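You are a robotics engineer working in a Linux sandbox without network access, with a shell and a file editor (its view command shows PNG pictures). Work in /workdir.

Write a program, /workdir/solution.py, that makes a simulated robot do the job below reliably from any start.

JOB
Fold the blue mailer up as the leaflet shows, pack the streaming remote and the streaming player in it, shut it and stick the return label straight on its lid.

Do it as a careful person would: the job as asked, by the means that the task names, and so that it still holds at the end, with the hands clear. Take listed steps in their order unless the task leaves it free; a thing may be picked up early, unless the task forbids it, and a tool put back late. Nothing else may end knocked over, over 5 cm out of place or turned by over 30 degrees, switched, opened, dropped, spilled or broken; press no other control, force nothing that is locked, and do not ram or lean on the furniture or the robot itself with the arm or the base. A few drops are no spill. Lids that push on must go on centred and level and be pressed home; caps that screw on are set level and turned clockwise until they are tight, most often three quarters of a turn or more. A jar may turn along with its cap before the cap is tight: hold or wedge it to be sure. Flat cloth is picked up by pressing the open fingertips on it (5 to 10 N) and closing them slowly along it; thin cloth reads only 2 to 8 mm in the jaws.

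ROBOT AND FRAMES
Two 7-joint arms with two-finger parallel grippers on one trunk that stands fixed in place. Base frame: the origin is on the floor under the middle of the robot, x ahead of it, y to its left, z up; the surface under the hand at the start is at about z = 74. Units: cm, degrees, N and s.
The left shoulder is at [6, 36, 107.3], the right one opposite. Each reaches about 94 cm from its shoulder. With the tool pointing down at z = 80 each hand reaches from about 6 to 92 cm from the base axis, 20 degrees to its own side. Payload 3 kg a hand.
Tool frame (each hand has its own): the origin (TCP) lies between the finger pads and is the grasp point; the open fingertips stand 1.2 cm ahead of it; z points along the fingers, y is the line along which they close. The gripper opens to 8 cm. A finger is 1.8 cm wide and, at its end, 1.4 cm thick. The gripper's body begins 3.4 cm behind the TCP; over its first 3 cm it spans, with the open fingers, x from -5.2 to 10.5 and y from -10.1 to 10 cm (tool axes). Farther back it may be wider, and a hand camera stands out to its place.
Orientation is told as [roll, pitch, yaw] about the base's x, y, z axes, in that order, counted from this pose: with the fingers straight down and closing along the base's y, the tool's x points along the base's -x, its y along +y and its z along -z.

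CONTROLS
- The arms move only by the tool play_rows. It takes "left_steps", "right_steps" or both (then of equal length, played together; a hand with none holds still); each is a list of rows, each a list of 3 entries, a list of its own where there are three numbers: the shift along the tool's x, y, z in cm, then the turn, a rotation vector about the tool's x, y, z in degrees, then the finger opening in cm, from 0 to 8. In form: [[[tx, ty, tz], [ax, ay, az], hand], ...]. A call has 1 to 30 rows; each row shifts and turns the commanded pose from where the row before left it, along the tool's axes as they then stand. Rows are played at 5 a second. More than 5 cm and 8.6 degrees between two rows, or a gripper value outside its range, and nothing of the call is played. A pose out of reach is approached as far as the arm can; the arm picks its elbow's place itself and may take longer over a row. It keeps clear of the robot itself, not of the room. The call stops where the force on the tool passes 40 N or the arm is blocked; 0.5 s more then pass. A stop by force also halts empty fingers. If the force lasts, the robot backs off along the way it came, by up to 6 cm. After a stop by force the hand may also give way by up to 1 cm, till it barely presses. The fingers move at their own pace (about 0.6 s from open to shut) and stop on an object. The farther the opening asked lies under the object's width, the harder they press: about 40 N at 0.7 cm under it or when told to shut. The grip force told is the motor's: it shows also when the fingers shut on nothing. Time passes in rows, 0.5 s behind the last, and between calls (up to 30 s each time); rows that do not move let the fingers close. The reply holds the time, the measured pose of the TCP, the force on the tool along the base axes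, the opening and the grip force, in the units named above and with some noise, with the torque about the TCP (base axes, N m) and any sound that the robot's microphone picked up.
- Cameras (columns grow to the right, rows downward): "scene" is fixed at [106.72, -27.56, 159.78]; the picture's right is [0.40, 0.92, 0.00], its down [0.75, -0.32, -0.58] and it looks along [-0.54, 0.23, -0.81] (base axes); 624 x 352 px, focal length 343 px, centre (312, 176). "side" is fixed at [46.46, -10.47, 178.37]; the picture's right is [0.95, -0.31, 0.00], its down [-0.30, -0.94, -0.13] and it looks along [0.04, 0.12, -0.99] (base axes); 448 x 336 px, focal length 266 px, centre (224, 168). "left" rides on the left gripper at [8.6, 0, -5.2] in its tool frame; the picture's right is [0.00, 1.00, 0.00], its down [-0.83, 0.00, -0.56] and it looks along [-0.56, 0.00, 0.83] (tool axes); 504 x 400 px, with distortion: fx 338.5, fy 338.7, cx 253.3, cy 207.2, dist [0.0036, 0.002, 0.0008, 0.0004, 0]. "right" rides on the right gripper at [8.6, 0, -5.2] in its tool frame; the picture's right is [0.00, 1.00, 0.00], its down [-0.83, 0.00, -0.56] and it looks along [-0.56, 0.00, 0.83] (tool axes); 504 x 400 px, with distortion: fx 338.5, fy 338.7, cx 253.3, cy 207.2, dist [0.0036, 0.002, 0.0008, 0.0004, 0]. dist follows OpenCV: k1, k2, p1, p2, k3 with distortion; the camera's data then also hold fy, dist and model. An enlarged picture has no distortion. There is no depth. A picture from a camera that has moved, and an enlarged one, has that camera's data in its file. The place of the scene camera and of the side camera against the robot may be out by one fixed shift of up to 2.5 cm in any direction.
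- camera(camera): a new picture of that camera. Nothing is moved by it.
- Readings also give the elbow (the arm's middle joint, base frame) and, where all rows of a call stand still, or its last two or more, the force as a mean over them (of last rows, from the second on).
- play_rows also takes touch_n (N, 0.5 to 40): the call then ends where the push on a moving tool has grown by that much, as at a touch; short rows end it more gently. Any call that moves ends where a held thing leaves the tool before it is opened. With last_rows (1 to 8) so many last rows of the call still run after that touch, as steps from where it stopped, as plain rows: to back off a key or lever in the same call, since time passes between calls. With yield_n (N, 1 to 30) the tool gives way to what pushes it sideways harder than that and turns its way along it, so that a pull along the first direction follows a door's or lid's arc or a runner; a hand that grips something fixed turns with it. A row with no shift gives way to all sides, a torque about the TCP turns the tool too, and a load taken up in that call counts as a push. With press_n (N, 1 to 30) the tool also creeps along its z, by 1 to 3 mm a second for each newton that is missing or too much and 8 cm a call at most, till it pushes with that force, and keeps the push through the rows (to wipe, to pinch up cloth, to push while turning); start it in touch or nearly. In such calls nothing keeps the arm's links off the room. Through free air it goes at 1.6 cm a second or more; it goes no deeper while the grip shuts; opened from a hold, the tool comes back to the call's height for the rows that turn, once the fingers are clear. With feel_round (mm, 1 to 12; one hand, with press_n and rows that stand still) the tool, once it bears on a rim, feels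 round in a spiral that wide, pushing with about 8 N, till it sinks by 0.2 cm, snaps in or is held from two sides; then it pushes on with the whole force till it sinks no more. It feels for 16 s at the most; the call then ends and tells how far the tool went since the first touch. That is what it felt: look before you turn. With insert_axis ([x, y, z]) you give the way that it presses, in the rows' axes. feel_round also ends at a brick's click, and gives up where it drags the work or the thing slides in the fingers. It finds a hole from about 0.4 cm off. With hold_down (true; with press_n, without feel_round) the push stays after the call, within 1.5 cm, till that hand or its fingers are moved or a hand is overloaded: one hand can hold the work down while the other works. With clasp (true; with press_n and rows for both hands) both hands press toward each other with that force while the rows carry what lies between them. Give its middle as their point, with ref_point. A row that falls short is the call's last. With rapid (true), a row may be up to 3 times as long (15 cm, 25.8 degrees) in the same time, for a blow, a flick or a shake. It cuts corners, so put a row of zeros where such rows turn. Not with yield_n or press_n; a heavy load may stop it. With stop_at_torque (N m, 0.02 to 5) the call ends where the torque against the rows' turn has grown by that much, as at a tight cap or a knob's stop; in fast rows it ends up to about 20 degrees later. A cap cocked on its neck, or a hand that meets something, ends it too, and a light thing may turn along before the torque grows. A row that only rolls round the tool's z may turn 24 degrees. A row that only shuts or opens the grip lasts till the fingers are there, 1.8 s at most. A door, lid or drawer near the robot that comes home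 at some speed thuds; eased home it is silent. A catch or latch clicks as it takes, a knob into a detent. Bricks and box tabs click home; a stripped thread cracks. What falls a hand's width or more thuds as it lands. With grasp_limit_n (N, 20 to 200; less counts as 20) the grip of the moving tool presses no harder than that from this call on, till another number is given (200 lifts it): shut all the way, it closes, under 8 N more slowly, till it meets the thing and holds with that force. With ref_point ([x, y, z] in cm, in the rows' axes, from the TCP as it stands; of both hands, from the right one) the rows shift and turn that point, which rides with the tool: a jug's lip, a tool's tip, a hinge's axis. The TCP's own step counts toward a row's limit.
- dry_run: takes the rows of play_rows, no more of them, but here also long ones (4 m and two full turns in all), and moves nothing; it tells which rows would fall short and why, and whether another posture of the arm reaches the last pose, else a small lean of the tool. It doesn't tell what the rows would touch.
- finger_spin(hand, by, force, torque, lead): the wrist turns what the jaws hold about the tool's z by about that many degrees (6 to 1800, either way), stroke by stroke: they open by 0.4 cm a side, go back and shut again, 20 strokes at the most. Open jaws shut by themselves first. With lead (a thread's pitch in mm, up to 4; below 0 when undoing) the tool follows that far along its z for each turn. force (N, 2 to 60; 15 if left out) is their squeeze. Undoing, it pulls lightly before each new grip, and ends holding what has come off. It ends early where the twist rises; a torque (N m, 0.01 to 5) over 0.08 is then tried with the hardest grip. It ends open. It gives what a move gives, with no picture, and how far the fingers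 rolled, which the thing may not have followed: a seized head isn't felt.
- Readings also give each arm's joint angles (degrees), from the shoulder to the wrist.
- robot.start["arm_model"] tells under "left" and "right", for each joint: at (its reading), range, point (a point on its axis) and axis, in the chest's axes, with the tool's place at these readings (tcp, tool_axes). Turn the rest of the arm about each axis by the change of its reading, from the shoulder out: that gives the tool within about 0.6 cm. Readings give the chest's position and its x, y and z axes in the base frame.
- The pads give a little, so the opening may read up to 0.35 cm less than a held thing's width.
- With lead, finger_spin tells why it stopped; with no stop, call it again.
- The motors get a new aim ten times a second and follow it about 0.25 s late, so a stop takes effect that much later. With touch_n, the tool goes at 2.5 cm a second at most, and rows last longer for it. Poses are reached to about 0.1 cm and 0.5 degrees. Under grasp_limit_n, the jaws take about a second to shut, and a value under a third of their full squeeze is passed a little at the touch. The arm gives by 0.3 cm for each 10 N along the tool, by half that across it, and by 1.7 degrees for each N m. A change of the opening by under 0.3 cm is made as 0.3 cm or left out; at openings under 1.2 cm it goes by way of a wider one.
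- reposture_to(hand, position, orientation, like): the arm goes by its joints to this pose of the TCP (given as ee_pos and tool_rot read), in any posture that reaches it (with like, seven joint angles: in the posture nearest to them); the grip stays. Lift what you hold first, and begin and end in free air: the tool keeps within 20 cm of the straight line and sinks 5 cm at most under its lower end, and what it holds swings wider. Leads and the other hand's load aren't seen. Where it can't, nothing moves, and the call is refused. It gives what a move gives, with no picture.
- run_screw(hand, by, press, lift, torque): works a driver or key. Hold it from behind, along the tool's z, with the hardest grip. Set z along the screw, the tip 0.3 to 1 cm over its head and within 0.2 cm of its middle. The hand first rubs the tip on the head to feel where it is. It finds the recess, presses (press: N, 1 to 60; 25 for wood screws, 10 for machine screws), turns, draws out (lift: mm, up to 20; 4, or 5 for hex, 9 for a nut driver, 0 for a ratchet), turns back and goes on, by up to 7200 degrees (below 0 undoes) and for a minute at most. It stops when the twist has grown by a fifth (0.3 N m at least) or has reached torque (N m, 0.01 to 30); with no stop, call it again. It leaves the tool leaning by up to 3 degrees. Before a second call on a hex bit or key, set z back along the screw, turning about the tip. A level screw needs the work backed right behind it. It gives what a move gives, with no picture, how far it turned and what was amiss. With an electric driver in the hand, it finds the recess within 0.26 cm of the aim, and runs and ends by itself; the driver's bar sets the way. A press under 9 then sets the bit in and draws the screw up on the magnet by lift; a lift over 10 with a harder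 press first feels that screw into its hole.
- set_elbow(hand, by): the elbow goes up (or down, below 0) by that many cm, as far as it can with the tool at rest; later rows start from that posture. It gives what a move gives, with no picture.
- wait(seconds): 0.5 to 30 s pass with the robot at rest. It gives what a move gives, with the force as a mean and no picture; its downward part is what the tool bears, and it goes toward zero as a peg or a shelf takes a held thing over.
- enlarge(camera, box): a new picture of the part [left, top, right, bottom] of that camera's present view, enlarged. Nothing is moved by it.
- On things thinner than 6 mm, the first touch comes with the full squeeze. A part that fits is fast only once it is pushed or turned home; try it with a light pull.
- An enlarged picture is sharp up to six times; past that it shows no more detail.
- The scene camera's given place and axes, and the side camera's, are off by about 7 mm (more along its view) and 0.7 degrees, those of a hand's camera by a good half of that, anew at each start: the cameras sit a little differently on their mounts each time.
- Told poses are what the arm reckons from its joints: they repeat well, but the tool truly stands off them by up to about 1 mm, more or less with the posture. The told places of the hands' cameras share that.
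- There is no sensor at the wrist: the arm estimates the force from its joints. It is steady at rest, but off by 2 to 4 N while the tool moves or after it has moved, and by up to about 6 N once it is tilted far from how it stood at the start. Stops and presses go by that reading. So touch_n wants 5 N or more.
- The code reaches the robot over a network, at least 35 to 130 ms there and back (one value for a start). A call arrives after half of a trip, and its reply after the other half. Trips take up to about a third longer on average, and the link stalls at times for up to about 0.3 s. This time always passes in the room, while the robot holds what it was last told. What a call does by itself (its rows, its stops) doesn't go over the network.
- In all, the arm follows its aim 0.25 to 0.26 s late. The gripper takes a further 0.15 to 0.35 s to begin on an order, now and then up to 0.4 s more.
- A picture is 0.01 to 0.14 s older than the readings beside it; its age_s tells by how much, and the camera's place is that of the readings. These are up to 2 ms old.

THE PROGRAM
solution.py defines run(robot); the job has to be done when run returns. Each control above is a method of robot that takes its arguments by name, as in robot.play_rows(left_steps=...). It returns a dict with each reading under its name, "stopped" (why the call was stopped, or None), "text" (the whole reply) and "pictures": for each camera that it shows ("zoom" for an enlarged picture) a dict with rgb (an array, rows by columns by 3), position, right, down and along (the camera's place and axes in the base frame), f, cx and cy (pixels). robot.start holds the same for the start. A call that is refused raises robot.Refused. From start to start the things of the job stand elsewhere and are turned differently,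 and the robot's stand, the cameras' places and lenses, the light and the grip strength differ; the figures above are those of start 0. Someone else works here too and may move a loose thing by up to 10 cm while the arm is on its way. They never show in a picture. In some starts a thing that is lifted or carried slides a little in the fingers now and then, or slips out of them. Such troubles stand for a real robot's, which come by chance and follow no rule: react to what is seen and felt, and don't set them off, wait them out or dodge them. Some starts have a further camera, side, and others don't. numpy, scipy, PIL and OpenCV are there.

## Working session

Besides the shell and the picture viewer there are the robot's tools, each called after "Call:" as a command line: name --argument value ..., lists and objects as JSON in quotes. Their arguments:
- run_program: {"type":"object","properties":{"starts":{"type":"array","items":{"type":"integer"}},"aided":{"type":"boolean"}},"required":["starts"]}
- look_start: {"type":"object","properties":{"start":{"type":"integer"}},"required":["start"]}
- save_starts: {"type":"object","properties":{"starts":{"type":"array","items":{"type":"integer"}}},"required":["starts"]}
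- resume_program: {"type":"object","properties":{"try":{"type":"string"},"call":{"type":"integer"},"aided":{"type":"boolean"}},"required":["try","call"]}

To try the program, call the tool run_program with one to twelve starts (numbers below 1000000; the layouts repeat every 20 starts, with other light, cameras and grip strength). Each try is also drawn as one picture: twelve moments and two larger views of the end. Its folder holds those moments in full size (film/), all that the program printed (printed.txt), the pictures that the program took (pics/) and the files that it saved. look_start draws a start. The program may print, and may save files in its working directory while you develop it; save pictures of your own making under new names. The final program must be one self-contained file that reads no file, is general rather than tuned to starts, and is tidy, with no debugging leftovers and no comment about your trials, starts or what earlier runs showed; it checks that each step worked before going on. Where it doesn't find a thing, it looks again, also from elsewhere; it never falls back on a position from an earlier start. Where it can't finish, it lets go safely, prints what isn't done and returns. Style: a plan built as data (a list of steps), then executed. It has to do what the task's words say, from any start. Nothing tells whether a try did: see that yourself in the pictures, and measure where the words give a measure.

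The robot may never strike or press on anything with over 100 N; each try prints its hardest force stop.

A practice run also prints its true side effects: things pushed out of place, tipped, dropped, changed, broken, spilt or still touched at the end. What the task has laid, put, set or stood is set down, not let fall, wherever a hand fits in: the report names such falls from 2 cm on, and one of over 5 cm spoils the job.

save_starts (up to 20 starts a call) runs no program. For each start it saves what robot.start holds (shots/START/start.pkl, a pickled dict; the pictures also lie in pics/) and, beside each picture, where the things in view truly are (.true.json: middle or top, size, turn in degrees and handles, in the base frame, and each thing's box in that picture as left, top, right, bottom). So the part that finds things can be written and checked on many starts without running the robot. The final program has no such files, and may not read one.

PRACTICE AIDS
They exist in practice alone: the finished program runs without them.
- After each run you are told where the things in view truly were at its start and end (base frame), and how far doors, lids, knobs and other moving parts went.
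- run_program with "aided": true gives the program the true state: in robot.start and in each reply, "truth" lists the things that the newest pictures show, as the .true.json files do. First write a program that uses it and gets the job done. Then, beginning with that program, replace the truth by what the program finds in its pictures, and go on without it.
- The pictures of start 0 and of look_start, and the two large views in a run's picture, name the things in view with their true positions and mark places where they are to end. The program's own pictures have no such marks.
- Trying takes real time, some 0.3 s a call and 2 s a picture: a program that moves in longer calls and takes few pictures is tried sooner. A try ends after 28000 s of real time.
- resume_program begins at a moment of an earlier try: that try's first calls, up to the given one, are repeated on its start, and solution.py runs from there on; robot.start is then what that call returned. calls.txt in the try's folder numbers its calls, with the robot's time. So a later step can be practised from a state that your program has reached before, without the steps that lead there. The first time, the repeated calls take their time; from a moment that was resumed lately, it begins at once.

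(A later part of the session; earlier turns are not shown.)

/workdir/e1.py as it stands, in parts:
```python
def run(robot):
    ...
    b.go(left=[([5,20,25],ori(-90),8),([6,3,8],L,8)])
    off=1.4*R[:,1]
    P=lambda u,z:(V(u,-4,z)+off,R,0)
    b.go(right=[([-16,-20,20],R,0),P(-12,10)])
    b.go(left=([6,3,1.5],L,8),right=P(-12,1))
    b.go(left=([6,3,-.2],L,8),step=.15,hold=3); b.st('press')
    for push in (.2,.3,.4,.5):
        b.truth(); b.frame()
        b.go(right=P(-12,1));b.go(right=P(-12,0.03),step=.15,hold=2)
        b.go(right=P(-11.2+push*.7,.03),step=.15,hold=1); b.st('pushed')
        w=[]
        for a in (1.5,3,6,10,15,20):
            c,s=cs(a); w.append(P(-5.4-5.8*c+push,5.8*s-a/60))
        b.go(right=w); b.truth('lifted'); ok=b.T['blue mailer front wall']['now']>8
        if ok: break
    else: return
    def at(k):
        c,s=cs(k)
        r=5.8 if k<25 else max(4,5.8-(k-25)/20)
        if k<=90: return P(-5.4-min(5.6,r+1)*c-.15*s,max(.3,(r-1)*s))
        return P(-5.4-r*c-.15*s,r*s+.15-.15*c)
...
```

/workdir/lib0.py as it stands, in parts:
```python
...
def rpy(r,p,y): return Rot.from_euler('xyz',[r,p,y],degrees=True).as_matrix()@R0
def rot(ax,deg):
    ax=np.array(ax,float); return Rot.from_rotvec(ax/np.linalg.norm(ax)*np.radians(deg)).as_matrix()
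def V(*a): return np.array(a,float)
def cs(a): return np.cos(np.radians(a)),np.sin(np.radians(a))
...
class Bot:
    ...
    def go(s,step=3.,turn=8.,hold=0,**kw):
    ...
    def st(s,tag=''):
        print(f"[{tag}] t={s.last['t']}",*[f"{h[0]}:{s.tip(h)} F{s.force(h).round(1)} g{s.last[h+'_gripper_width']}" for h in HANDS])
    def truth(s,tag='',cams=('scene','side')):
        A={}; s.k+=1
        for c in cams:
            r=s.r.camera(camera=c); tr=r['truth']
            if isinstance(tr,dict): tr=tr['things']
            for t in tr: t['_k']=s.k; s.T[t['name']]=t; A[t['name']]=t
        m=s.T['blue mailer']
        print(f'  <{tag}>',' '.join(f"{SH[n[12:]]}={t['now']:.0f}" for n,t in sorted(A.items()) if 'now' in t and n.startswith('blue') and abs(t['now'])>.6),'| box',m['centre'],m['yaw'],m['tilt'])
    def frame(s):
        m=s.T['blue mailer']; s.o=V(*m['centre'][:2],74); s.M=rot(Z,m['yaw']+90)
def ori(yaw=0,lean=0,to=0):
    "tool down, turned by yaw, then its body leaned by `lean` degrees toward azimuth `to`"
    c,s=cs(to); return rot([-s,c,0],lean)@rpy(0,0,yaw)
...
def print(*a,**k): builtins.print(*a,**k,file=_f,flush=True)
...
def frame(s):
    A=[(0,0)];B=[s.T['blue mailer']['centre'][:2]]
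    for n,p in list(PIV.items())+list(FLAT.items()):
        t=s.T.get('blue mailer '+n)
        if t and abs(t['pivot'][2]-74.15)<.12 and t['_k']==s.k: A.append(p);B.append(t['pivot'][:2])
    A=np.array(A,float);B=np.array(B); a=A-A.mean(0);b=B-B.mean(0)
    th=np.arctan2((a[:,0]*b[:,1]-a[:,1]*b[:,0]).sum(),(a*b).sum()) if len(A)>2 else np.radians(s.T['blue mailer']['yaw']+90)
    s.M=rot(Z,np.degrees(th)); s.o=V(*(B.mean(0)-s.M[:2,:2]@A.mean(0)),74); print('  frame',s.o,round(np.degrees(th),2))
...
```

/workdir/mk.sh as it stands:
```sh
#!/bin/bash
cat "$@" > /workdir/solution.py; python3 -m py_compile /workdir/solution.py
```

Call:
run_program --starts '[12]' --aided true

```text
start 12: the program ran to its end; ended at 44 s after 39 calls; force stops 1, the hardest at 40 N; side effects: rp box is still touched; rp box front is still touched; picture: runs/014_start12/film.png
truly, at the start (base frame, cm): blue mailer middle [55.3, -5.3, 74.1], turned -87.0 degrees; streaming remote middle [47.3, 25.4, 74.8], turned -68.0 degrees; blue mailer inside top [55.7, -5.3, 74.3], turned -87.0 degrees; streaming player middle [65.1, 24.0, 74.8], turned -109.0 degrees; return label middle [59.4, -44.0, 81.5], turned -78.0 degrees; blue mailer right inner wall middle [56.2, -24.1, 74.1], turned to 0.0 degrees (shut 90.0, open 0.0); blue mailer right wall top middle [56.1, -20.9, 74.1], turned to 0.0 degrees (shut 90.0, open 0.0); blue mailer right outer wall middle [55.9, -17.6, 74.1], turned to -0.0 degrees (shut 90.0, open 0.0); blue mailer right front ear middle [47.7, -17.1, 74.1], turned to -0.0 degrees (shut 90.0, open 0.0); blue mailer right back ear middle [64.1, -16.3, 74.1], turned to 0.0 degrees (shut 90.0, open 0.0); label feeder middle [63.4, -43.1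, 77.7], turned -78.0 degrees; blue mailer front wall middle [47.0, -5.8, 74.1], turned to 0.0 degrees (shut 90.0, open 0.0); blue mailer right lid wing middle [72.4, -14.8, 74.1], turned to 0.0 degrees (shut 90.0, open 0.0); blue mailer left inner wall middle [54.3, 13.5, 74.1], turned to 0.0 degrees (shut 90.0, open 0.0); blue mailer back wall middle [63.6, -4.9, 74.1], turned to -0.0 degrees (shut 90.0, open 0.0); blue mailer left wall top middle [54.5, 10.2, 74.1], turned to 0.0 degrees (shut 90.0, open 0.0)
truly, at the end (base frame, cm): blue mailer middle [56.8, -5.2, 74.4], turned -85.0 degrees; streaming remote middle [47.3, 25.4, 74.8], turned -68.0 degrees; blue mailer inside top [57.2, -5.1, 74.5], turned -85.0 degrees; streaming player middle [65.1, 24.0, 74.8], turned -109.0 degrees; return label middle [59.4, -44.0, 81.5], turned -78.0 degrees; blue mailer back wall middle [65.1, -4.5, 74.2], turned to 2.8 degrees (shut 90.0, open 0.0); blue mailer front wall middle [48.5, -5.8, 75.2], turned to 7.3 degrees (shut 90.0, open 0.0); blue mailer right front ear middle [49.5, -17.2, 75.2], turned to 0.0 degrees (shut 90.0, open 0.0); blue mailer left back ear middle [64.0, 6.8, 74.2], turned to 0.0 degrees (shut 90.0, open 0.0); blue mailer left outer wall middle [55.8, 7.1, 74.4], turned to 0.0 degrees (shut 90.0, open 0.0); blue mailer lid middle [73.2, -3.8, 74.2], turned to 0.1 degrees (shut 90.0, open 0.0); blue mailer left wall top middle [55.5, 10.4, 74.4], turned to -0.0 degrees (shut 90.0, open 0.0); blue mailer left lid wing middle [72.4, 6.5, 74.2], turned to 0.0 degrees (shut 90.0, open 0.0); blue mailer right back ear middle [65.9, -15.8, 74.2], turned to 0.0 degrees (shut 90.0, open 0.0); blue mailer right outer wall middle [57.8, -17.4, 74.4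], turned to 0.0 degrees (shut 90.0, open 0.0); blue mailer left front ear middle [47.7, 5.5, 75.2], turned to 0.0 degrees (shut 90.0, open 0.0)
truly, parts that move: blue mailer right inner wall turns from 90 (shut) to 0 (open) degrees: 0 at the start, 0 to 0 on the way, 0 at the end; blue mailer right wall top turns from 90 (shut) to 0 (open) degrees: 0 at the start, 0 to 0 on the way, 0 at the end; blue mailer right outer wall turns from 90 (shut) to 0 (open) degrees: -0 at the start, -0 to -0 on the way, 0 at the end; blue mailer right front ear turns from 90 (shut) to 0 (open) degrees: -0 at the start, -0 to -0 on the way, 0 at the end; blue mailer right back ear turns from 90 (shut) to 0 (open) degrees: 0 at the start, 0 to 0 on the way, 0 at the end; blue mailer front wall turns from 90 (shut) to 0 (open) degrees: 0 at the start, 0 to 7.3 on the way, 7.3 at the end; blue mailer right lid wing turns from 90 (shut) to 0 (open) degrees: 0 at the start, 0 to 0 on the way, 0 at the end; blue mailer left inner wall turns from 90 (shut) to 0 (open) degrees: 0 at the start, 0 to 0 on the way, 0 at the end
```

```bash
cd /workdir; ./lg | sed 's/l:.*g[0-9.]* r:/r:/'
```

```text
/workdir/runs/014_start12
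  <start>  | box [55.3, -5.3, 74.1] -87.0 0
  frame [55.3  -5.31 74.  ] 2.96
[press] t=15.0 r:[-13.47  -4.     0.99] F[ 1.8  1.1 -0.1] g0.0
  <>  | box [55.3, -5.4, 74.1] -87.0 0
  frame [55.32 -5.35 74.  ] 2.72
STOP stopped in row 3 (right hand): the force on the tool passed its limit at 40 N (the readings are from after the stop); the commanded pose is now the measured one
[pushed] t=19.4 r:[-13.29  -3.96   0.04] F[-0.1  2.2  2. ] g0.0
  <lifted> F=1 | box [55.5, -5.3, 74.1] -87.0 0
  <> F=1 | box [55.5, -5.3, 74.1] -87.0 0
  frame [55.5  -5.34 74.  ] 2.99
[pushed] t=26.9 r:[-12.47  -3.99   0.06] F[-0.6  0.8 -0.8] g0.0
  <lifted> F=1 | box [55.8, -5.3, 74.1] -87.0 0
  <> F=1 | box [55.8, -5.3, 74.1] -87.0 0
  frame [55.78 -5.3  74.  ] 3.33
[pushed] t=34.5 r:[-12.37  -3.97   0.05] F[-1.5  0.7  1.4] g0.0
  <lifted> F=1 | box [56.2, -5.3, 74.1] -86.0 0
  <> F=1 | box [56.2, -5.3, 74.1] -86.0 0
  frame [56.2  -5.28 74.  ] 3.74
[pushed] t=42.1 r:[-12.44  -3.96   0.05] F[-3.6  0.5  4.4] g0.0
  <lifted> B=3 F=7 | box [56.8, -5.2, 74.4] -85.0 3
```

```bash
cd /workdir; sed -i 's/P(-12,0.03)/P(-11.6,0.13)/; s/push\*.7,.03)/push*.7,.13)/; s/P(-5.4-5.8\*c+push,5.8\*s-a\/60)/P(-5.4-5.8*c+push,.08+5.8*s-a\/60)/' e1.py; ./mk.sh lib0.py e1.py
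```

```text
(no output)
```

Call:
run_program --starts '[12]' --aided true

```text
start 12: the program ran to its end; ended at 173 s after 189 calls; force stops 0; side effects: rp box is still touched; rp box back is still touched; rp box lid is still touched; picture: runs/015_start12/film.png
truly, at the start (base frame, cm): blue mailer middle [55.3, -5.3, 74.1], turned -87.0 degrees; streaming remote middle [47.3, 25.4, 74.8], turned -68.0 degrees; blue mailer inside top [55.7, -5.3, 74.3], turned -87.0 degrees; streaming player middle [65.1, 24.0, 74.8], turned -109.0 degrees; return label middle [59.4, -44.0, 81.5], turned -78.0 degrees; blue mailer right inner wall middle [56.2, -24.1, 74.1], turned to 0.0 degrees (shut 90.0, open 0.0); blue mailer right wall top middle [56.1, -20.9, 74.1], turned to 0.0 degrees (shut 90.0, open 0.0); blue mailer right outer wall middle [55.9, -17.6, 74.1], turned to -0.0 degrees (shut 90.0, open 0.0); blue mailer right front ear middle [47.7, -17.1, 74.1], turned to -0.0 degrees (shut 90.0, open 0.0); blue mailer right back ear middle [64.1, -16.3, 74.1], turned to 0.0 degrees (shut 90.0, open 0.0); label feeder middle [63.4, -43.1, 77.7], turned -78.0 degrees; blue mailer front wall middle [47.0, -5.8, 74.1], turned to 0.0 degrees (shut 90.0, open 0.0); blue mailer right lid wing middle [72.4, -14.8, 74.1], turned to 0.0 degrees (shut 90.0, open 0.0); blue mailer left inner wall middle [54.3, 13.5, 74.1], turned to 0.0 degrees (shut 90.0, open 0.0); blue mailer back wall middle [63.6, -4.9, 74.1], turned to -0.0 degrees (shut 90.0, open 0.0); blue mailer left wall top middle [54.5, 10.2, 74.1], turned to 0.0 degrees (shut 90.0, open 0.0)
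truly, at the end (base frame, cm): blue mailer middle [55.6, -5.3, 74.1], turned -87.0 degrees; streaming remote middle [47.3, 25.4, 74.8], turned -68.0 degrees; blue mailer inside top [56.0, -5.3, 74.3], turned -87.0 degrees; streaming player middle [65.1, 24.0, 74.8], turned -109.0 degrees; return label middle [59.4, -44.0, 81.5], turned -78.0 degrees; blue mailer back wall middle [64.0, -4.8, 74.1], turned to -0.0 degrees (shut 90.0, open 0.0); blue mailer front wall middle [47.3, -5.8, 74.1], turned to 0.0 degrees (shut 90.0, open 0.0); blue mailer right front ear middle [48.1, -17.2, 74.2], turned to -0.0 degrees (shut 90.0, open 0.0); blue mailer left back ear middle [63.1, 6.5, 74.2], turned to 0.0 degrees (shut 90.0, open 0.0); blue mailer left outer wall middle [54.9, 6.9, 74.2], turned to 0.1 degrees (shut 90.0, open 0.0); blue mailer lid middle [72.1, -4.4, 74.1], turned to 0.0 degrees (shut 90.0, open 0.0); blue mailer left lid wing middle [71.6, 6.0, 74.2], turned to 0.0 degrees (shut 90.0, open 0.0); blue mailer left wall top middle [54.7, 10.2, 74.2], turned to -0.0 degrees (shut 90.0, open 0.0); blue mailer right outer wall middle [56.3, -17.6, 74.2], turned to 0.0 degrees (shut 90.0, open 0.0); blue mailer right back ear middle [64.5, -16.2, 74.2], turned to 0.0 degrees (shut 90.0, open 0.0); blue mailer left front ear middle [46.7, 5.5, 74.1], turned to 0.0 degrees (shut 90.0, open 0.0)
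truly, parts that move: blue mailer right inner wall turns from 90 (shut) to 0 (open) degrees: 0 at the start, 0 to 0 on the way, 0 at the end; blue mailer right wall top turns from 90 (shut) to 0 (open) degrees: 0 at the start, 0 to 0 on the way, -0 at the end; blue mailer right outer wall turns from 90 (shut) to 0 (open) degrees: -0 at the start, -0 to 0.1 on the way, 0 at the end; blue mailer right front ear turns from 90 (shut) to 0 (open) degrees: -0 at the start, -0 to -0 on the way, -0 at the end; blue mailer right back ear turns from 90 (shut) to 0 (open) degrees: 0 at the start, 0 to 0 on the way, 0 at the end; blue mailer front wall turns from 90 (shut) to 0 (open) degrees: 0 at the start, 0 to 11.9 on the way, 0 at the end; blue mailer right lid wing turns from 90 (shut) to 0 (open) degrees: 0 at the start, 0 to 0 on the way, 0 at the end; blue mailer left inner wall turns from 90 (shut) to 0 (open) degrees: 0 at the start, 0 to 0 on the way, 0 at the end
```

```bash
cd /workdir; ./lg | sed 's/l:.*g[0-9.]* r:/r:/'
```

```text
/workdir/runs/015_start12
  <start>  | box [55.3, -5.3, 74.1] -87.0 0
  frame [55.3  -5.31 74.  ] 2.96
[press] t=17.5 r:[-13.5   -4.02   0.99] F[ 0.2  1.4 -0.6] g0.0
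  <>  | box [55.3, -5.3, 74.1] -87.0 0
  frame [55.32 -5.34 74.  ] 2.73
[pushed] t=22.4 r:[-12.54  -4.     0.16] F[-1.1  0.8 -0.5] g0.0
  <lifted>  | box [55.4, -5.4, 74.1] -87.0 0
  <>  | box [55.4, -5.4, 74.1] -87.0 0
  frame [55.45 -5.39 74.  ] 3.26
[pushed] t=29.4 r:[-12.54  -4.02   0.2 ] F[-1.4  4.3 -1.2] g0.0
  <lifted> F=12 | box [55.6, -5.4, 74.2] -87.0 0
[50] t=33.9 r:[-10.53  -4.01   2.73] F[-0.2  1.1 -1.9] g0.0
  <50>  | box [55.6, -5.4, 74.1] -87.0 0
  <back to 30>  | box [55.6, -5.4, 74.1] -87.0 0
  <back to 10>  | box [55.6, -5.4, 74.1] -87.0 0
[70] t=43.1 r:[-8.69 -4.03  2.85] F[ 0.8  1.2 -0.1] g0.0
  <70>  | box [55.6, -5.4, 74.1] -87.0 0
  <back to 50>  | box [55.6, -5.4, 74.1] -87.0 0
  <back to 30>  | box [55.6, -5.4, 74.1] -87.0 0
  <back to 10>  | box [55.6, -5.4, 74.1] -87.0 0
[90] t=55.7 r:[-6.98 -4.    3.03] F[-0.6  0.6  0.6] g0.0
  <90>  | box [55.6, -5.4, 74.1] -87.0 0
  <back to 70>  | box [55.6, -5.4, 74.1] -87.0 0
  <back to 50>  | box [55.6, -5.4, 74.1] -87.0 0
  <back to 30>  | box [55.6, -5.4, 74.1] -87.0 0
  <back to 10>  | box [55.6, -5.4, 74.1] -87.0 0
[110] t=72.1 r:[-5.75 -3.99  3.78] F[ 0.1  1.9 -1.7] g0.0
  <110>  | box [55.6, -5.4, 74.1] -87.0 0
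  <back to 90>  | box [55.6, -5.4, 74.1] -87.0 0
  <back to 70>  | box [55.6, -5.4, 74.1] -87.0 0
  <back to 50>  | box [55.6, -5.4, 74.1] -87.0 0
  <back to 30>  | box [55.6, -5.4, 74.1] -87.0 0
  <back to 10>  | box [55.6, -5.4, 74.1] -87.0 0
[130] t=91.0 r:[-5.37 -4.03  3.62] F[-0.6  0.4 -1.3] g0.0
  <130>  | box [55.6, -5.4, 74.1] -87.0 0
  <back to 110>  | box [55.6, -5.4, 74.1] -87.0 0
  <back to 90>  | box [55.6, -5.4, 74.1] -87.0 0
  <back to 70>  | box [55.6, -5.4, 74.1] -87.0 0
  <back to 50>  | box [55.6, -5.4, 74.1] -87.0 0
  <back to 30>  | box [55.6, -5.3, 74.1] -87.0 0
  <back to 10>  | box [55.6, -5.3, 74.1] -87.0 0
  !! short right 2.4
[150] t=111.9 r:[-5.34 -4.02  3.72] F[-0.   0.9  0.3] g0.0
  <150>  | box [55.6, -5.3, 74.1] -87.0 0
  !! short right 1.9
  !! short right 1.2
  <back to 130>  | box [55.6, -5.3, 74.1] -87.0 0
  <back to 110>  | box [55.6, -5.3, 74.1] -87.0 0
  <back to 90>  | box [55.6, -5.3, 74.1] -87.0 0
  <back to 70>  | box [55.6, -5.3, 74.1] -87.0 0
  <back to 50>  | box [55.6, -5.3, 74.1] -87.0 0
  <back to 30>  | box [55.6, -5.3, 74.1] -87.0 0
  <back to 10>  | box [55.6, -5.3, 74.1] -87.0 0
  !! short right 3.7
[170] t=134.2 r:[-5.31 -4.01  3.82] F[-0.5  0.9  0. ] g0.0
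  <170>  | box [55.6, -5.3, 74.1] -87.0 0
  !! short right 3.1
  !! short right 2.4
  <back to 150>  | box [55.6, -5.3, 74.1] -87.0 0
  !! short right 1.8
  <back to 130>  | box [55.6, -5.3, 74.1] -87.0 0
  <back to 110>  | box [55.6, -5.3, 74.1] -87.0 0
  <back to 90>  | box [55.6, -5.3, 74.1] -87.0 0
  <back to 70>  | box [55.6, -5.3, 74.1] -87.0 0
  <back to 50>  | box [55.6, -5.3, 74.1] -87.0 0
  <back to 30>  | box [55.6, -5.3, 74.1] -87.0 0
  <back to 10>  | box [55.6, -5.3, 74.1] -87.0 0
  <20 s>  | box [55.6, -5.3, 74.1] -87.0 0
```

```bash
cd /workdir; cat > e1.py <<'E'
def run(robot):
    b=Bot(robot); C=('right',)
    b.go(left=([55,30,105],ori(),0),right=([50,-35,105],ori(),0))
    b.truth('start'); b.frame()
    L=ori(-90,25,90); R=ori(90,0,0)
    b.go(left=[([5,20,25],ori(-90),8),([6,6,8],L,8)])
    off=1.4*R[:,1]
    P=lambda u,z:(V(u,-4,z)+off,R,0)
    b.go(right=[([-16,-20,20],R,0),P(-12,10)])
    b.go(left=([6,6,1.5],L,8),right=P(-12,1))
    b.go(left=([6,6,-.1],L,8),step=.15,hold=3); b.st('press')
    for push in (.3,.3,.4,.5):
        b.truth(); b.frame()
        b.go(right=P(-12,1));b.go(right=P(-11.6,0.11),step=.15,hold=2)
        b.go(right=P(-11.2+push*.7,.11),step=.15,hold=1); b.st('pushed')
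        w=[]
        for a in (1.5,3,6,10,15):
            c,s=cs(a); w.append(P(-5.4-5.8*c+push,.08+5.8*s-a/60))
        b.go(right=w); b.truth('lifted',C); 
        b.go(right=P(-12,1.3)); b.truth('free',C); 
        if b.T['blue mailer front wall']['now']>5: break
    else: return
    b.go(right=P(-12,.2),step=.3)
    b.go(right=P(-11.3,.2),step=.3)
    def at(k):
        c,s=cs(k); R=ori(90,min(15,k/5),-90); off=1.4*R[:,1]
        r=5.8 if k<25 else max(4,5.8-(k-25)/20)
        if k<=90: p=(-5.4-min(5.7,r+1)*c-.15*s,-5,max(.4,(r-1.5)*s))
        else: p=(-5.4-r*c-.15*s,-5,r*s+.15-.15*c+.2)
        return (V(*p)+off,R,0)
    k0=10
    for a in (30,50,70,90,110,130,150,170):
        w=[at(k) for k in range(k0,a+1,10)]
        b.go(right=w,step=.5,hold=3); b.st(a); b.truth(a,C)
        for k0 in range(a-10,0,-10):
            b.go(right=at(k0),step=.5,hold=1)
            b.truth(f'back to {k0}',C)
            if b.T['blue mailer front wall']['now']>k0+8: break
    robot.wait(seconds=20); b.truth('20 s',C)
E
./mk.sh lib0.py e1.py
```

```text
(no output)
```

Call:
run_program --starts '[12]' --aided true

```text
start 12: the program ran to its end; ended at 45 s after 43 calls; force stops 0; side effects: rp box is still touched; rp box back is still touched; rp box lid is still touched; picture: runs/016_start12/film.png
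truly, at the start (base frame, cm): blue mailer middle [55.3, -5.3, 74.1], turned -87.0 degrees; streaming remote middle [47.3, 25.4, 74.8], turned -68.0 degrees; blue mailer inside top [55.7, -5.3, 74.3], turned -87.0 degrees; streaming player middle [65.1, 24.0, 74.8], turned -109.0 degrees; return label middle [59.4, -44.0, 81.5], turned -78.0 degrees; blue mailer right inner wall middle [56.2, -24.1, 74.1], turned to 0.0 degrees (shut 90.0, open 0.0); blue mailer right wall top middle [56.1, -20.9, 74.1], turned to 0.0 degrees (shut 90.0, open 0.0); blue mailer right outer wall middle [55.9, -17.6, 74.1], turned to -0.0 degrees (shut 90.0, open 0.0); blue mailer right front ear middle [47.7, -17.1, 74.1], turned to -0.0 degrees (shut 90.0, open 0.0); blue mailer right back ear middle [64.1, -16.3, 74.1], turned to 0.0 degrees (shut 90.0, open 0.0); label feeder middle [63.4, -43.1, 77.7], turned -78.0 degrees; blue mailer front wall middle [47.0, -5.8, 74.1], turned to 0.0 degrees (shut 90.0, open 0.0); blue mailer right lid wing middle [72.4, -14.8, 74.1], turned to 0.0 degrees (shut 90.0, open 0.0); blue mailer left inner wall middle [54.3, 13.5, 74.1], turned to 0.0 degrees (shut 90.0, open 0.0); blue mailer back wall middle [63.6, -4.9, 74.1], turned to -0.0 degrees (shut 90.0, open 0.0); blue mailer left wall top middle [54.5, 10.2, 74.1], turned to 0.0 degrees (shut 90.0, open 0.0)
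truly, at the end (base frame, cm): blue mailer middle [55.8, -5.4, 74.2], turned -85.0 degrees; streaming remote middle [47.3, 25.4, 74.8], turned -68.0 degrees; blue mailer inside top [56.2, -5.4, 74.3], turned -85.0 degrees; streaming player middle [65.1, 24.0, 74.8], turned -109.0 degrees; return label middle [59.4, -44.0, 81.5], turned -78.0 degrees; blue mailer left back ear middle [63.1, 6.5, 74.2], turned to 0.0 degrees (shut 90.0, open 0.0); blue mailer front wall middle [47.5, -6.1, 74.2], turned to 0.0 degrees (shut 90.0, open 0.0); blue mailer back wall middle [64.1, -4.8, 74.1], turned to -0.0 degrees (shut 90.0, open 0.0); blue mailer left outer wall middle [54.8, 6.8, 74.2], turned to 0.0 degrees (shut 90.0, open 0.0); blue mailer right front ear middle [48.5, -17.4, 74.2], turned to 0.0 degrees (shut 90.0, open 0.0); blue mailer left wall top middle [54.6, 10.1, 74.2], turned to -0.0 degrees (shut 90.0, open 0.0); blue mailer left lid wing middle [71.5, 6.2, 74.2], turned to 0.0 degrees (shut 90.0, open 0.0); blue mailer lid middle [72.3, -4.1, 74.2], turned to 0.0 degrees (shut 90.0, open 0.0); blue mailer left inner wall middle [54.3, 13.3, 74.2], turned to -0.0 degrees (shut 90.0, open 0.0); blue mailer left front ear middle [46.7, 5.2, 74.2], turned to 0.0 degrees (shut 90.0, open 0.0); blue mailer right outer wall middle [56.8, -17.7, 74.2], turned to 0.0 degrees (shut 90.0, open 0.0)
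truly, parts that move: blue mailer right inner wall turns from 90 (shut) to 0 (open) degrees: 0 at the start, 0 to 0 on the way, 0 at the end; blue mailer right wall top turns from 90 (shut) to 0 (open) degrees: 0 at the start, 0 to 0 on the way, 0 at the end; blue mailer right outer wall turns from 90 (shut) to 0 (open) degrees: -0 at the start, -0 to -0 on the way, 0 at the end; blue mailer right front ear turns from 90 (shut) to 0 (open) degrees: -0 at the start, -0 to -0 on the way, 0 at the end; blue mailer right back ear turns from 90 (shut) to 0 (open) degrees: 0 at the start, 0 to 0 on the way, 0 at the end; blue mailer front wall turns from 90 (shut) to 0 (open) degrees: 0 at the start, 0 to 9.7 on the way, 0 at the end; blue mailer right lid wing turns from 90 (shut) to 0 (open) degrees: 0 at the start, 0 to 0 on the way, 0 at the end; blue mailer left inner wall turns from 90 (shut) to 0 (open) degrees: 0 at the start, 0 to 0 on the way, -0 at the end
```

```bash
cd /workdir; ./lg | sed 's/l:.*g[0-9.]* r:/r:/; s/| box.*//'
```

```text
/workdir/runs/016_start12
  <start>  
  frame [55.3  -5.31 74.  ] 2.96
[press] t=14.8 r:[-13.48  -4.01   0.97] F[1.7 1.  0.4] g0.0
  <>  
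  frame [55.3  -5.33 74.  ] 2.95
[pushed] t=19.9 r:[-12.5   -4.02   0.11] F[-1.6  1.8  0.1] g0.0
  <lifted> F=9 
  <free>  
  <>  
  frame [55.49 -5.4  74.  ] 3.28
[pushed] t=27.5 r:[-12.53  -3.98   0.06] F[-2.6  2.3 -1.6] g0.0
  <lifted> F=10 
  <free>  
  <>  
  frame [55.56 -5.4  74.  ] 3.46
[pushed] t=35.1 r:[-12.52  -3.98   0.08] F[-4.4  0.9  3. ] g0.0
  <lifted> F=10 
  <free>  
  <>  
  frame [55.68 -5.45 74.  ] 4.08
[pushed] t=42.7 r:[-12.54  -3.99   0.04] F[-7.1  2.7  5. ] g0.0
  <lifted> F=9 
  <free>  
```

```bash
cd /workdir; cat > e1.py <<'E'
def run(robot):
    b=Bot(robot); C=('right',)
    b.go(left=([55,30,105],ori(),0),right=([50,-35,105],ori(),0))
    b.truth('start'); b.frame()
    L=ori(0)
    b.go(left=[([5,20,25],L,8),([4,0,8],L,8),([4,0,1],L,8)])
    b.go(left=([4,0,.1],L,8),step=.1,hold=3); b.st('press')
    b.o=V(45,-5,74); b.M=np.eye(3)
    b.go(left=([4,0,.1],L,8),step=.5,hold=3); b.st('dragged')
    b.go(left=([4,0,5],L,8))
    b.truth('dragged'); b.frame()
    L=ori(-90,25,90); R=ori(90,10,180)
    b.go(left=[([6,6,8],L,8),([6,6,1.5],L,8)])
    b.go(left=([6,6,.1],L,8),step=.15,hold=3); b.st('press')
    off=1.4*R[:,1]
    P=lambda u,z:(V(u,-4,z)+off,R,0)
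    b.go(right=[([-5,-20,15],R,0),P(-12,8),P(-12,-1)],hold=2)
    b.go(right=P(-11,-1),step=.2,hold=2); b.st('touch')
    def at(k):
        c,s=cs(k); R=ori(90,min(15,k/5),-90)@rot(X,0); R=rot(Y,-max(0,10-k/5))@R; off=1.4*R[:,1]
        r=5.8 if k<25 else max(4,5.8-(k-25)/20)
        if k<=90: p=(-5.4-min(5.7,r+1)*c-.15*s+.2*(k<25),-4,(r-.5)*s-1+k/200)
        else: p=(-5.4-r*c-.15*s,-4,r*s+.15-.15*c+.2)
        return (V(*p)+off,R,0)
    k0=5
    for a in (15,30,50,70,90,110,130,150,170):
        w=[at(k) for k in range(k0,a+1,5)]
        b.go(right=w,step=.5,hold=3); b.st(a); b.truth(a,C)
        if a==15: k0=20; continue
        if b.T['blue mailer front wall']['now']<10: return
        for k0 in range(a-10,10,-10):
            b.go(right=at(k0),step=.5,hold=1)
            b.truth(f'back to {k0}',C)
            if b.T['blue mailer front wall']['now']>k0+8: break
    robot.wait(seconds=20); b.truth('20 s',C)
E
./mk.sh lib0.py e1.py
```

```text
(no output)
```

Call:
run_program --starts '[12]' --aided true

```text
start 12: the program ran to its end; ended at 35 s after 17 calls; force stops 3, the hardest at 174 N; side effects: rp box is still touched; rp box back is still touched; picture: runs/017_start12/film.png
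truly, at the start (base frame, cm): blue mailer middle [55.3, -5.3, 74.1], turned -87.0 degrees; streaming remote middle [47.3, 25.4, 74.8], turned -68.0 degrees; blue mailer inside top [55.7, -5.3, 74.3], turned -87.0 degrees; streaming player middle [65.1, 24.0, 74.8], turned -109.0 degrees; return label middle [59.4, -44.0, 81.5], turned -78.0 degrees; blue mailer right inner wall middle [56.2, -24.1, 74.1], turned to 0.0 degrees (shut 90.0, open 0.0); blue mailer right wall top middle [56.1, -20.9, 74.1], turned to 0.0 degrees (shut 90.0, open 0.0); blue mailer right outer wall middle [55.9, -17.6, 74.1], turned to -0.0 degrees (shut 90.0, open 0.0); blue mailer right front ear middle [47.7, -17.1, 74.1], turned to -0.0 degrees (shut 90.0, open 0.0); blue mailer right back ear middle [64.1, -16.3, 74.1], turned to 0.0 degrees (shut 90.0, open 0.0); label feeder middle [63.4, -43.1, 77.7], turned -78.0 degrees; blue mailer front wall middle [47.0, -5.8, 74.1], turned to 0.0 degrees (shut 90.0, open 0.0); blue mailer right lid wing middle [72.4, -14.8, 74.1], turned to 0.0 degrees (shut 90.0, open 0.0); blue mailer left inner wall middle [54.3, 13.5, 74.1], turned to 0.0 degrees (shut 90.0, open 0.0); blue mailer back wall middle [63.6, -4.9, 74.1], turned to -0.0 degrees (shut 90.0, open 0.0); blue mailer left wall top middle [54.5, 10.2, 74.1], turned to 0.0 degrees (shut 90.0, open 0.0)
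truly, at the end (base frame, cm): blue mailer middle [49.6, -5.5, 74.2], turned -88.0 degrees; streaming remote middle [47.3, 25.4, 74.8], turned -68.0 degrees; blue mailer inside top [50.0, -5.5, 74.3], turned -88.0 degrees; streaming player middle [65.1, 24.0, 74.8], turned -109.0 degrees; return label middle [59.4, -44.0, 81.5], turned -78.0 degrees; blue mailer left back ear middle [57.5, 6.2, 74.2], turned to 0.0 degrees (shut 90.0, open 0.0); blue mailer front wall middle [41.3, -5.8, 74.2], turned to 0.0 degrees (shut 90.0, open 0.0); blue mailer back wall middle [58.0, -5.2, 74.1], turned to -0.0 degrees (shut 90.0, open 0.0); blue mailer left outer wall middle [49.2, 6.8, 74.2], turned to 0.0 degrees (shut 90.0, open 0.0); blue mailer right front ear middle [41.8, -17.1, 74.2], turned to 0.0 degrees (shut 90.0, open 0.0); blue mailer left wall top middle [49.1, 10.1, 74.2], turned to 0.0 degrees (shut 90.0, open 0.0); blue mailer left lid wing middle [65.9, 5.4, 74.2], turned to 0.0 degrees (shut 90.0, open 0.0); blue mailer lid middle [66.2, -4.9, 74.2], turned to 0.0 degrees (shut 90.0, open 0.0); blue mailer left inner wall middle [49.0, 13.3, 74.2], turned to -0.0 degrees (shut 90.0, open 0.0); blue mailer right outer wall middle [50.0, -17.8, 74.2], turned to 0.0 degrees (shut 90.0, open 0.0); blue mailer right wall top middle [50.1, -21.1, 74.2], turned to -0.0 degrees (shut 90.0, open 0.0)
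truly, parts that move: blue mailer right inner wall turns from 90 (shut) to 0 (open) degrees: 0 at the start, 0 to 0 on the way, 0 at the end; blue mailer right wall top turns from 90 (shut) to 0 (open) degrees: 0 at the start, 0 to 0 on the way, -0 at the end; blue mailer right outer wall turns from 90 (shut) to 0 (open) degrees: -0 at the start, -0 to -0 on the way, 0 at the end; blue mailer right front ear turns from 90 (shut) to 0 (open) degrees: -0 at the start, -0 to -0 on the way, 0 at the end; blue mailer right back ear turns from 90 (shut) to 0 (open) degrees: 0 at the start, 0 to 0 on the way, 0 at the end; blue mailer front wall turns from 90 (shut) to 0 (open) degrees: 0 at the start, 0 to 0 on the way, 0 at the end; blue mailer right lid wing turns from 90 (shut) to 0 (open) degrees: 0 at the start, 0 to 0 on the way, 0 at the end; blue mailer left inner wall turns from 90 (shut) to 0 (open) degrees: 0 at the start, 0 to 0 on the way, -0 at the end
```

```bash
cd /workdir; ./lg | sed 's/| box.*//'
```

```text
/workdir/runs/017_start12
  <start>  
  frame [55.3  -5.31 74.  ] 2.96
[press] t=10.4 l:[ 4.02 -0.07  0.34] F[ 0.4 -0.7  2.9] g8.01 r:[ -6.9  -29.39  31.02] F[ 0.6  0.8 -1.2] g0.0
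[dragged] t=15.8 l:[ 4.03 -0.03  0.34] F[2.1 0.4 6.1] g8.01 r:[  4.93 -30.01  31.02] F[ 0.6  0.9 -1.2] g0.0
  <dragged>  
  frame [49.43 -5.47 74.  ] 2.09
[press] t=23.7 l:[6.09 5.98 0.67] F[-2.4  2.  16. ] g7.96 r:[ -0.57 -29.55  31.05] F[-0.1  1.6 -1.2] g0.0
STOP stopped in row 23 (right hand): the force on the tool passed its limit at 174 N (the readings are from after the stop); the commanded pose is now the measured one
STOP stopped in row 7 (right hand): the force on the tool passed its limit at 46 N (the readings are from after the stop); the commanded pose is now the measured one
[touch] t=30.8 l:[6.08 5.95 0.71] F[ 1.3 -0.5  1.5] g7.99 r:[-13.51  -4.03   0.14] F[-2.1 -1.6 12.6] g0.13
STOP stopped in row 4 (right hand): the force on the tool passed its limit at 50 N (the readings are from after the stop); the commanded pose is now the measured one
[15] t=32.1 l:[6.09 5.96 0.71] F[ 0.8 -0.9  1.5] g7.99 r:[-13.69  -4.02   0.08] F[-3.   3.1  0.9] g0.4
  <15>  
[30] t=34.6 l:[6.08 5.94 0.7 ] F[ 0.8 -0.9  3. ] g8.01 r:[-11.66  -4.01   1.56] F[ 1.   0.9 -2.3] g0.0
  <30>  
```

```bash
cd /workdir; python3 - <<'E'
s=open('e1.py').read()
a=s.index("    b.go(left=[([5,20,25]"); e=s.index("    L=ori(-90,25,90)")
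s=s[:a]+'''    b.go(left=[([5,20,25],L,8)])
    for i in range(4):
        d=b.o[0]-44.5
        if d<.8: break
        b.go(left=[([6,0,4],L,8),([6,0,1],L,8)])
        b.go(left=([6,0,.15],L,8),step=.1,hold=3); b.st('press')
        b.go(left=([6-min(14,1.6*d),0,.15],L,8),step=.5,hold=1); b.st('dragged')
        b.go(left=([6-min(14,1.6*d),0,5],L,8))
        b.truth('dragged'); b.frame()
'''+s[e:]
s=s.replace("b.go(right=[([-5,-20,15],R,0),P(-12,8),P(-12,-1)],hold=2)","b.go(right=[([-5,-20,15],R,0),P(-12,8),P(-12,1.5)],hold=2)\n    if b.go(right=P(-12,-1),step=.2,touch_n=8)['stopped']: return")
open('e1.py','w').write(s)
E
./mk.sh lib0.py e1.py
```

```text
(no output)
```

Call:
run_program --starts '[12]' --aided true

```text
start 12: the program ran to its end; ended at 63 s after 37 calls; force stops 0; side effects: rp box is still touched; rp box back is still touched; rp box lid is still touched; picture: runs/018_start12/film.png
truly, at the start (base frame, cm): blue mailer middle [55.3, -5.3, 74.1], turned -87.0 degrees; streaming remote middle [47.3, 25.4, 74.8], turned -68.0 degrees; blue mailer inside top [55.7, -5.3, 74.3], turned -87.0 degrees; streaming player middle [65.1, 24.0, 74.8], turned -109.0 degrees; return label middle [59.4, -44.0, 81.5], turned -78.0 degrees; blue mailer right inner wall middle [56.2, -24.1, 74.1], turned to 0.0 degrees (shut 90.0, open 0.0); blue mailer right wall top middle [56.1, -20.9, 74.1], turned to 0.0 degrees (shut 90.0, open 0.0); blue mailer right outer wall middle [55.9, -17.6, 74.1], turned to -0.0 degrees (shut 90.0, open 0.0); blue mailer right front ear middle [47.7, -17.1, 74.1], turned to -0.0 degrees (shut 90.0, open 0.0); blue mailer right back ear middle [64.1, -16.3, 74.1], turned to 0.0 degrees (shut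 90.0, open 0.0); label feeder middle [63.4, -43.1, 77.7], turned -78.0 degrees; blue mailer front wall middle [47.0, -5.8, 74.1], turned to 0.0 degrees (shut 90.0, open 0.0); blue mailer right lid wing middle [72.4, -14.8, 74.1], turned to 0.0 degrees (shut 90.0, open 0.0); blue mailer left inner wall middle [54.3, 13.5, 74.1], turned to 0.0 degrees (shut 90.0, open 0.0); blue mailer back wall middle [63.6, -4.9, 74.1], turned to -0.0 degrees (shut 90.0, open 0.0); blue mailer left wall top middle [54.5, 10.2, 74.1], turned to 0.0 degrees (shut 90.0, open 0.0)
truly, at the end (base frame, cm): blue mailer middle [46.9, -6.2, 74.2], turned -87.0 degrees; streaming remote middle [47.3, 25.4, 74.8], turned -68.0 degrees; blue mailer inside top [47.3, -6.2, 74.3], turned -87.0 degrees; streaming player middle [65.1, 24.0, 74.8], turned -109.0 degrees; return label middle [59.4, -44.0, 81.5], turned -78.0 degrees; blue mailer left back ear middle [54.5, 5.5, 74.2], turned to 0.0 degrees (shut 90.0, open 0.0); blue mailer front wall middle [38.5, -6.6, 74.2], turned to 0.2 degrees (shut 90.0, open 0.0); blue mailer back wall middle [55.2, -5.8, 74.1], turned to -0.0 degrees (shut 90.0, open 0.0); blue mailer left outer wall middle [46.2, 6.1, 74.2], turned to 0.0 degrees (shut 90.0, open 0.0); blue mailer right front ear middle [39.2, -18.0, 74.2], turned to 0.0 degrees (shut 90.0, open 0.0); blue mailer left wall top middle [46.1, 9.3, 74.2], turned to 0.0 degrees (shut 90.0, open 0.0); blue mailer left lid wing middle [62.9, 4.9, 74.2], turned to 0.0 degrees (shut 90.0, open 0.0); blue mailer lid middle [63.4, -5.4, 74.2], turned to 0.0 degrees (shut 90.0, open 0.0); blue mailer left inner wall middle [45.9, 12.6, 74.2], turned to -0.0 degrees (shut 90.0, open 0.0); blue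 mailer right outer wall middle [47.5, -18.5, 74.2], turned to -0.0 degrees (shut 90.0, open 0.0); blue mailer right wall top middle [47.6, -21.8, 74.2], turned to -0.0 degrees (shut 90.0, open 0.0)
truly, parts that move: blue mailer right inner wall turns from 90 (shut) to 0 (open) degrees: 0 at the start, 0 to 0 on the way, 0 at the end; blue mailer right wall top turns from 90 (shut) to 0 (open) degrees: 0 at the start, 0 to 0 on the way, -0 at the end; blue mailer right outer wall turns from 90 (shut) to 0 (open) degrees: -0 at the start, -0 to -0 on the way, -0 at the end; blue mailer right front ear turns from 90 (shut) to 0 (open) degrees: -0 at the start, -0 to -0 on the way, 0 at the end; blue mailer right back ear turns from 90 (shut) to 0 (open) degrees: 0 at the start, 0 to 0 on the way, 0 at the end; blue mailer front wall turns from 90 (shut) to 0 (open) degrees: 0 at the start, 0 to 3 on the way, 0.2 at the end; blue mailer right lid wing turns from 90 (shut) to 0 (open) degrees: 0 at the start, 0 to 0 on the way, 0 at the end; blue mailer left inner wall turns from 90 (shut) to 0 (open) degrees: 0 at the start, 0 to 0 on the way, -0 at the end
```

```bash
cd /workdir; ./lg | sed 's/| box.*//'
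```

```text
/workdir/runs/018_start12
  <start>  
  frame [55.3  -5.31 74.  ] 2.96
[press] t=9.2 l:[ 6.07 -0.05  0.34] F[-0.2 -0.4  1.6] g7.99 r:[ -6.79 -29.42  31.02] F[ 0.1  0.5 -1.3] g0.0
[dragged] t=15.6 l:[-7.98 -0.01  0.35] F[1.3 0.3 3.5] g8.01 r:[ -6.79 -29.42  31.02] F[ 0.2  0.3 -1. ] g0.0
  <dragged>  
  frame [50.01 -5.89 74.  ] 2.5
[press] t=21.1 l:[ 6.07 -0.06  0.37] F[ 0.2 -0.1  2.6] g8.01 r:[ -1.25 -29.13  31.02] F[ 0.4  0.3 -0.8] g0.0
[dragged] t=25.4 l:[-2.76 -0.09  0.34] F[2.2 0.5 4.6] g8.01 r:[ -1.25 -29.13  31.02] F[ 0.3  0.3 -0.9] g0.0
  <dragged>  
  frame [46.8 -6.2 74. ] 2.3
[press] t=30.7 l:[ 6.02 -0.05  0.35] F[-0.  -0.8  0.5] g8.01 r:[  2.07 -28.95  31.02] F[ 0.8  0.6 -1.1] g0.0
[dragged] t=33.1 l:[ 2.37 -0.03  0.34] F[1.7 0.4 0. ] g8.01 r:[  2.07 -28.94  31.02] F[ 0.8  0.7 -1.1] g0.0
  <dragged>  
  frame [46.6 -6.2 74. ] 2.3
[press] t=38.4 l:[ 6.02 -0.08  0.4 ] F[ 0.8  0.8 -0.2] g8.01 r:[  2.27 -28.96  31.02] F[ 0.8  0.6 -0.8] g0.0
[dragged] t=40.5 l:[ 2.68 -0.1   0.39] F[ 1.3  0.5 -0.7] g8.01 r:[  2.27 -28.96  31.02] F[ 0.8  0.6 -0.7] g0.0
  <dragged>  
  frame [46.6 -6.2 74. ] 2.3
[press] t=48.4 l:[6.05 5.96 0.68] F[-0.3 -0.2 11.2] g7.99 r:[  2.25 -28.96  31.04] F[ 0.6  1.6 -1.3] g0.0
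[touch] t=59.0 l:[6.05 5.96 0.68] F[ 0.3 -0.6 11.4] g7.99 r:[-12.56  -3.93  -1.15] F[-4.8  2.7 -0.7] g0.0
[15] t=61.3 l:[6.17 6.02 0.68] F[ 2.5  0.5 10.5] g7.96 r:[-12.31  -4.02   0.27] F[-2.8  0.9 -3. ] g0.0
  <15> F=3 
[30] t=63.4 l:[6.19 6.01 0.68] F[ 3.4 -0.9 10.1] g7.99 r:[-11.85  -3.97   1.6 ] F[ 0.3  1.4 -0.9] g0.0
  <30>  
```

```bash
cd /workdir; cat > e1.py <<'E'
def run(robot):
    b=Bot(robot); C=('right',); b.o=V(0,0,74)
    def err(tag):
        h='left'; R=rpy(*b.last[h+'_tool_rot'])
        print(tag,b.last['t'],np.array(b.last[h+'_ee_pos'])-b.p[h],Rot.from_matrix(R@b.R[h].T).as_rotvec(degrees=True),b.last[h+'_contact_force'])
    b.go(left=([55,30,31],ori(),0),right=([50,-45,35],ori(),0)); err('a')
    L=ori(0)
    for k in range(2):
        b.go(left=([55,0,4],L,0)); err('hover')
        b.go(left=([55,0,4],L,0),hold=4); err('still')
        b.go(left=([55,0,1],L,0),hold=2); err('near')
        b.go(left=([55,0,0],L,0),step=.1,hold=2); err('press')
        b.go(left=([55,0,0],L,0),hold=2); err('press')
        b.go(left=([55,.3,0],L,0),hold=2); err('press moved')
        b.go(left=([55,0,4],L,0),hold=2); err('up')
        b.go(left=([45,10,14],ori(-60,20,90),0),hold=2); err('away')
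    for yaw,leans in ((0,(0,15,30,45,55,62)),(-90,(15,30,45,60,70))):
      for lean in leans:
        L=ori(yaw,lean,90)
        b.go(left=([55,-3,10 if lean>40 else 4],L,0),hold=2); err('hover')
        b.go(left=([55,-3,-1],L,0),step=.2,touch_n=5); b.st(f'yaw {yaw} lean {lean}')
        b.go(left=([55,-3,10],L,0))
E
./mk.sh lib0.py e1.py
```

```text
(no output)
```

Call:
run_program --starts '[6]' --aided true

```text
start 6: the program ran to its end; ended at 130 s after 52 calls; force stops 0; side effects: none; picture: runs/019_start6/film.png
truly, at the start (base frame, cm): blue mailer middle [59.4, -23.2, 74.1], turned -102.0 degrees; streaming remote middle [57.5, 18.6, 74.8], turned 78.0 degrees; blue mailer inside top [59.8, -23.3, 74.3], turned -102.0 degrees; streaming player middle [75.7, 21.1, 74.8], turned -93.0 degrees; return label middle [65.6, -50.1, 81.5], turned -75.0 degrees; blue mailer right wall top middle [56.1, -38.4, 74.1], turned to 0.0 degrees (shut 90.0, open 0.0); blue mailer right inner wall middle [55.4, -41.5, 74.1], turned to 0.0 degrees (shut 90.0, open 0.0); blue mailer right outer wall middle [56.8, -35.2, 74.1], turned to -0.0 degrees (shut 90.0, open 0.0); blue mailer right back ear middle [65.0, -36.0, 74.1], turned to 0.0 degrees (shut 90.0, open 0.0); blue mailer right front ear middle [49.0, -32.5, 74.1], turned to -0.0 degrees (shut 90.0, open 0.0); label feeder middle [69.5, -49.1, 77.7], turned -75.0 degrees; blue mailer right lid wing middle [73.4, -36.8, 74.1], turned to 0.0 degrees (shut 90.0, open 0.0); blue mailer back wall middle [67.6, -25.0, 74.1], turned to -0.0 degrees (shut 90.0, open 0.0); blue mailer front wall middle [51.3, -21.4, 74.1], turned to 0.0 degrees (shut 90.0, open 0.0); blue mailer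 left front ear middle [53.8, -10.3, 74.1], turned to -0.0 degrees (shut 90.0, open 0.0); blue mailer left inner wall middle [63.5, -4.8, 74.1], turned to 0.0 degrees (shut 90.0, open 0.0)
truly, at the end (base frame, cm): blue mailer middle [59.4, -23.2, 74.1], turned -102.0 degrees; streaming remote middle [57.5, 18.6, 74.8], turned 78.0 degrees; blue mailer inside top [59.8, -23.3, 74.3], turned -102.0 degrees; streaming player middle [75.7, 21.1, 74.8], turned -93.0 degrees; return label middle [65.6, -50.1, 81.5], turned -75.0 degrees; blue mailer left front ear middle [53.8, -10.3, 74.1], turned to -0.0 degrees (shut 90.0, open 0.0); blue mailer left inner wall middle [63.5, -4.8, 74.1], turned to 0.0 degrees (shut 90.0, open 0.0); blue mailer left wall top middle [62.8, -7.9, 74.1], turned to 0.0 degrees (shut 90.0, open 0.0); blue mailer left outer wall middle [62.1, -11.2, 74.1], turned to -0.0 degrees (shut 90.0, open 0.0); blue mailer left back ear middle [69.9, -13.8, 74.1], turned to 0.0 degrees (shut 90.0, open 0.0); blue mailer front wall middle [51.3, -21.4, 74.1], turned to 0.0 degrees (shut 90.0, open 0.0); blue mailer back wall middle [67.6, -25.0, 74.1], turned to -0.0 degrees (shut 90.0, open 0.0); blue mailer left lid wing middle [77.9, -16.6, 74.1], turned to 0.0 degrees (shut 90.0, open 0.0); blue mailer right front ear middle [49.0, -32.5, 74.1], turned to -0.0 degrees (shut 90.0, open 0.0); blue mailer lid middle [75.6, -26.7, 74.1], turned to -0.0 degrees (shut 90.0, open 0.0); blue mailer right outer wall middle [56.8, -35.2, 74.1], turned to -0.0 degrees (shut 90.0, open 0.0)
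truly, parts that move: blue mailer right wall top turns from 90 (shut) to 0 (open) degrees: 0 at the start, 0 to 0 on the way, 0 at the end; blue mailer right inner wall turns from 90 (shut) to 0 (open) degrees: 0 at the start, 0 to 0 on the way, 0 at the end; blue mailer right outer wall turns from 90 (shut) to 0 (open) degrees: -0 at the start, -0 to -0 on the way, -0 at the end; blue mailer right back ear turns from 90 (shut) to 0 (open) degrees: 0 at the start, 0 to 0 on the way, 0 at the end; blue mailer right front ear turns from 90 (shut) to 0 (open) degrees: -0 at the start, -0 to -0 on the way, -0 at the end; blue mailer right lid wing turns from 90 (shut) to 0 (open) degrees: 0 at the start, 0 to 0 on the way, 0 at the end; blue mailer back wall turns from 90 (shut) to 0 (open) degrees: -0 at the start, -0 to -0 on the way, -0 at the end; blue mailer front wall turns from 90 (shut) to 0 (open) degrees: 0 at the start, 0 to 0 on the way, 0 at the end
```

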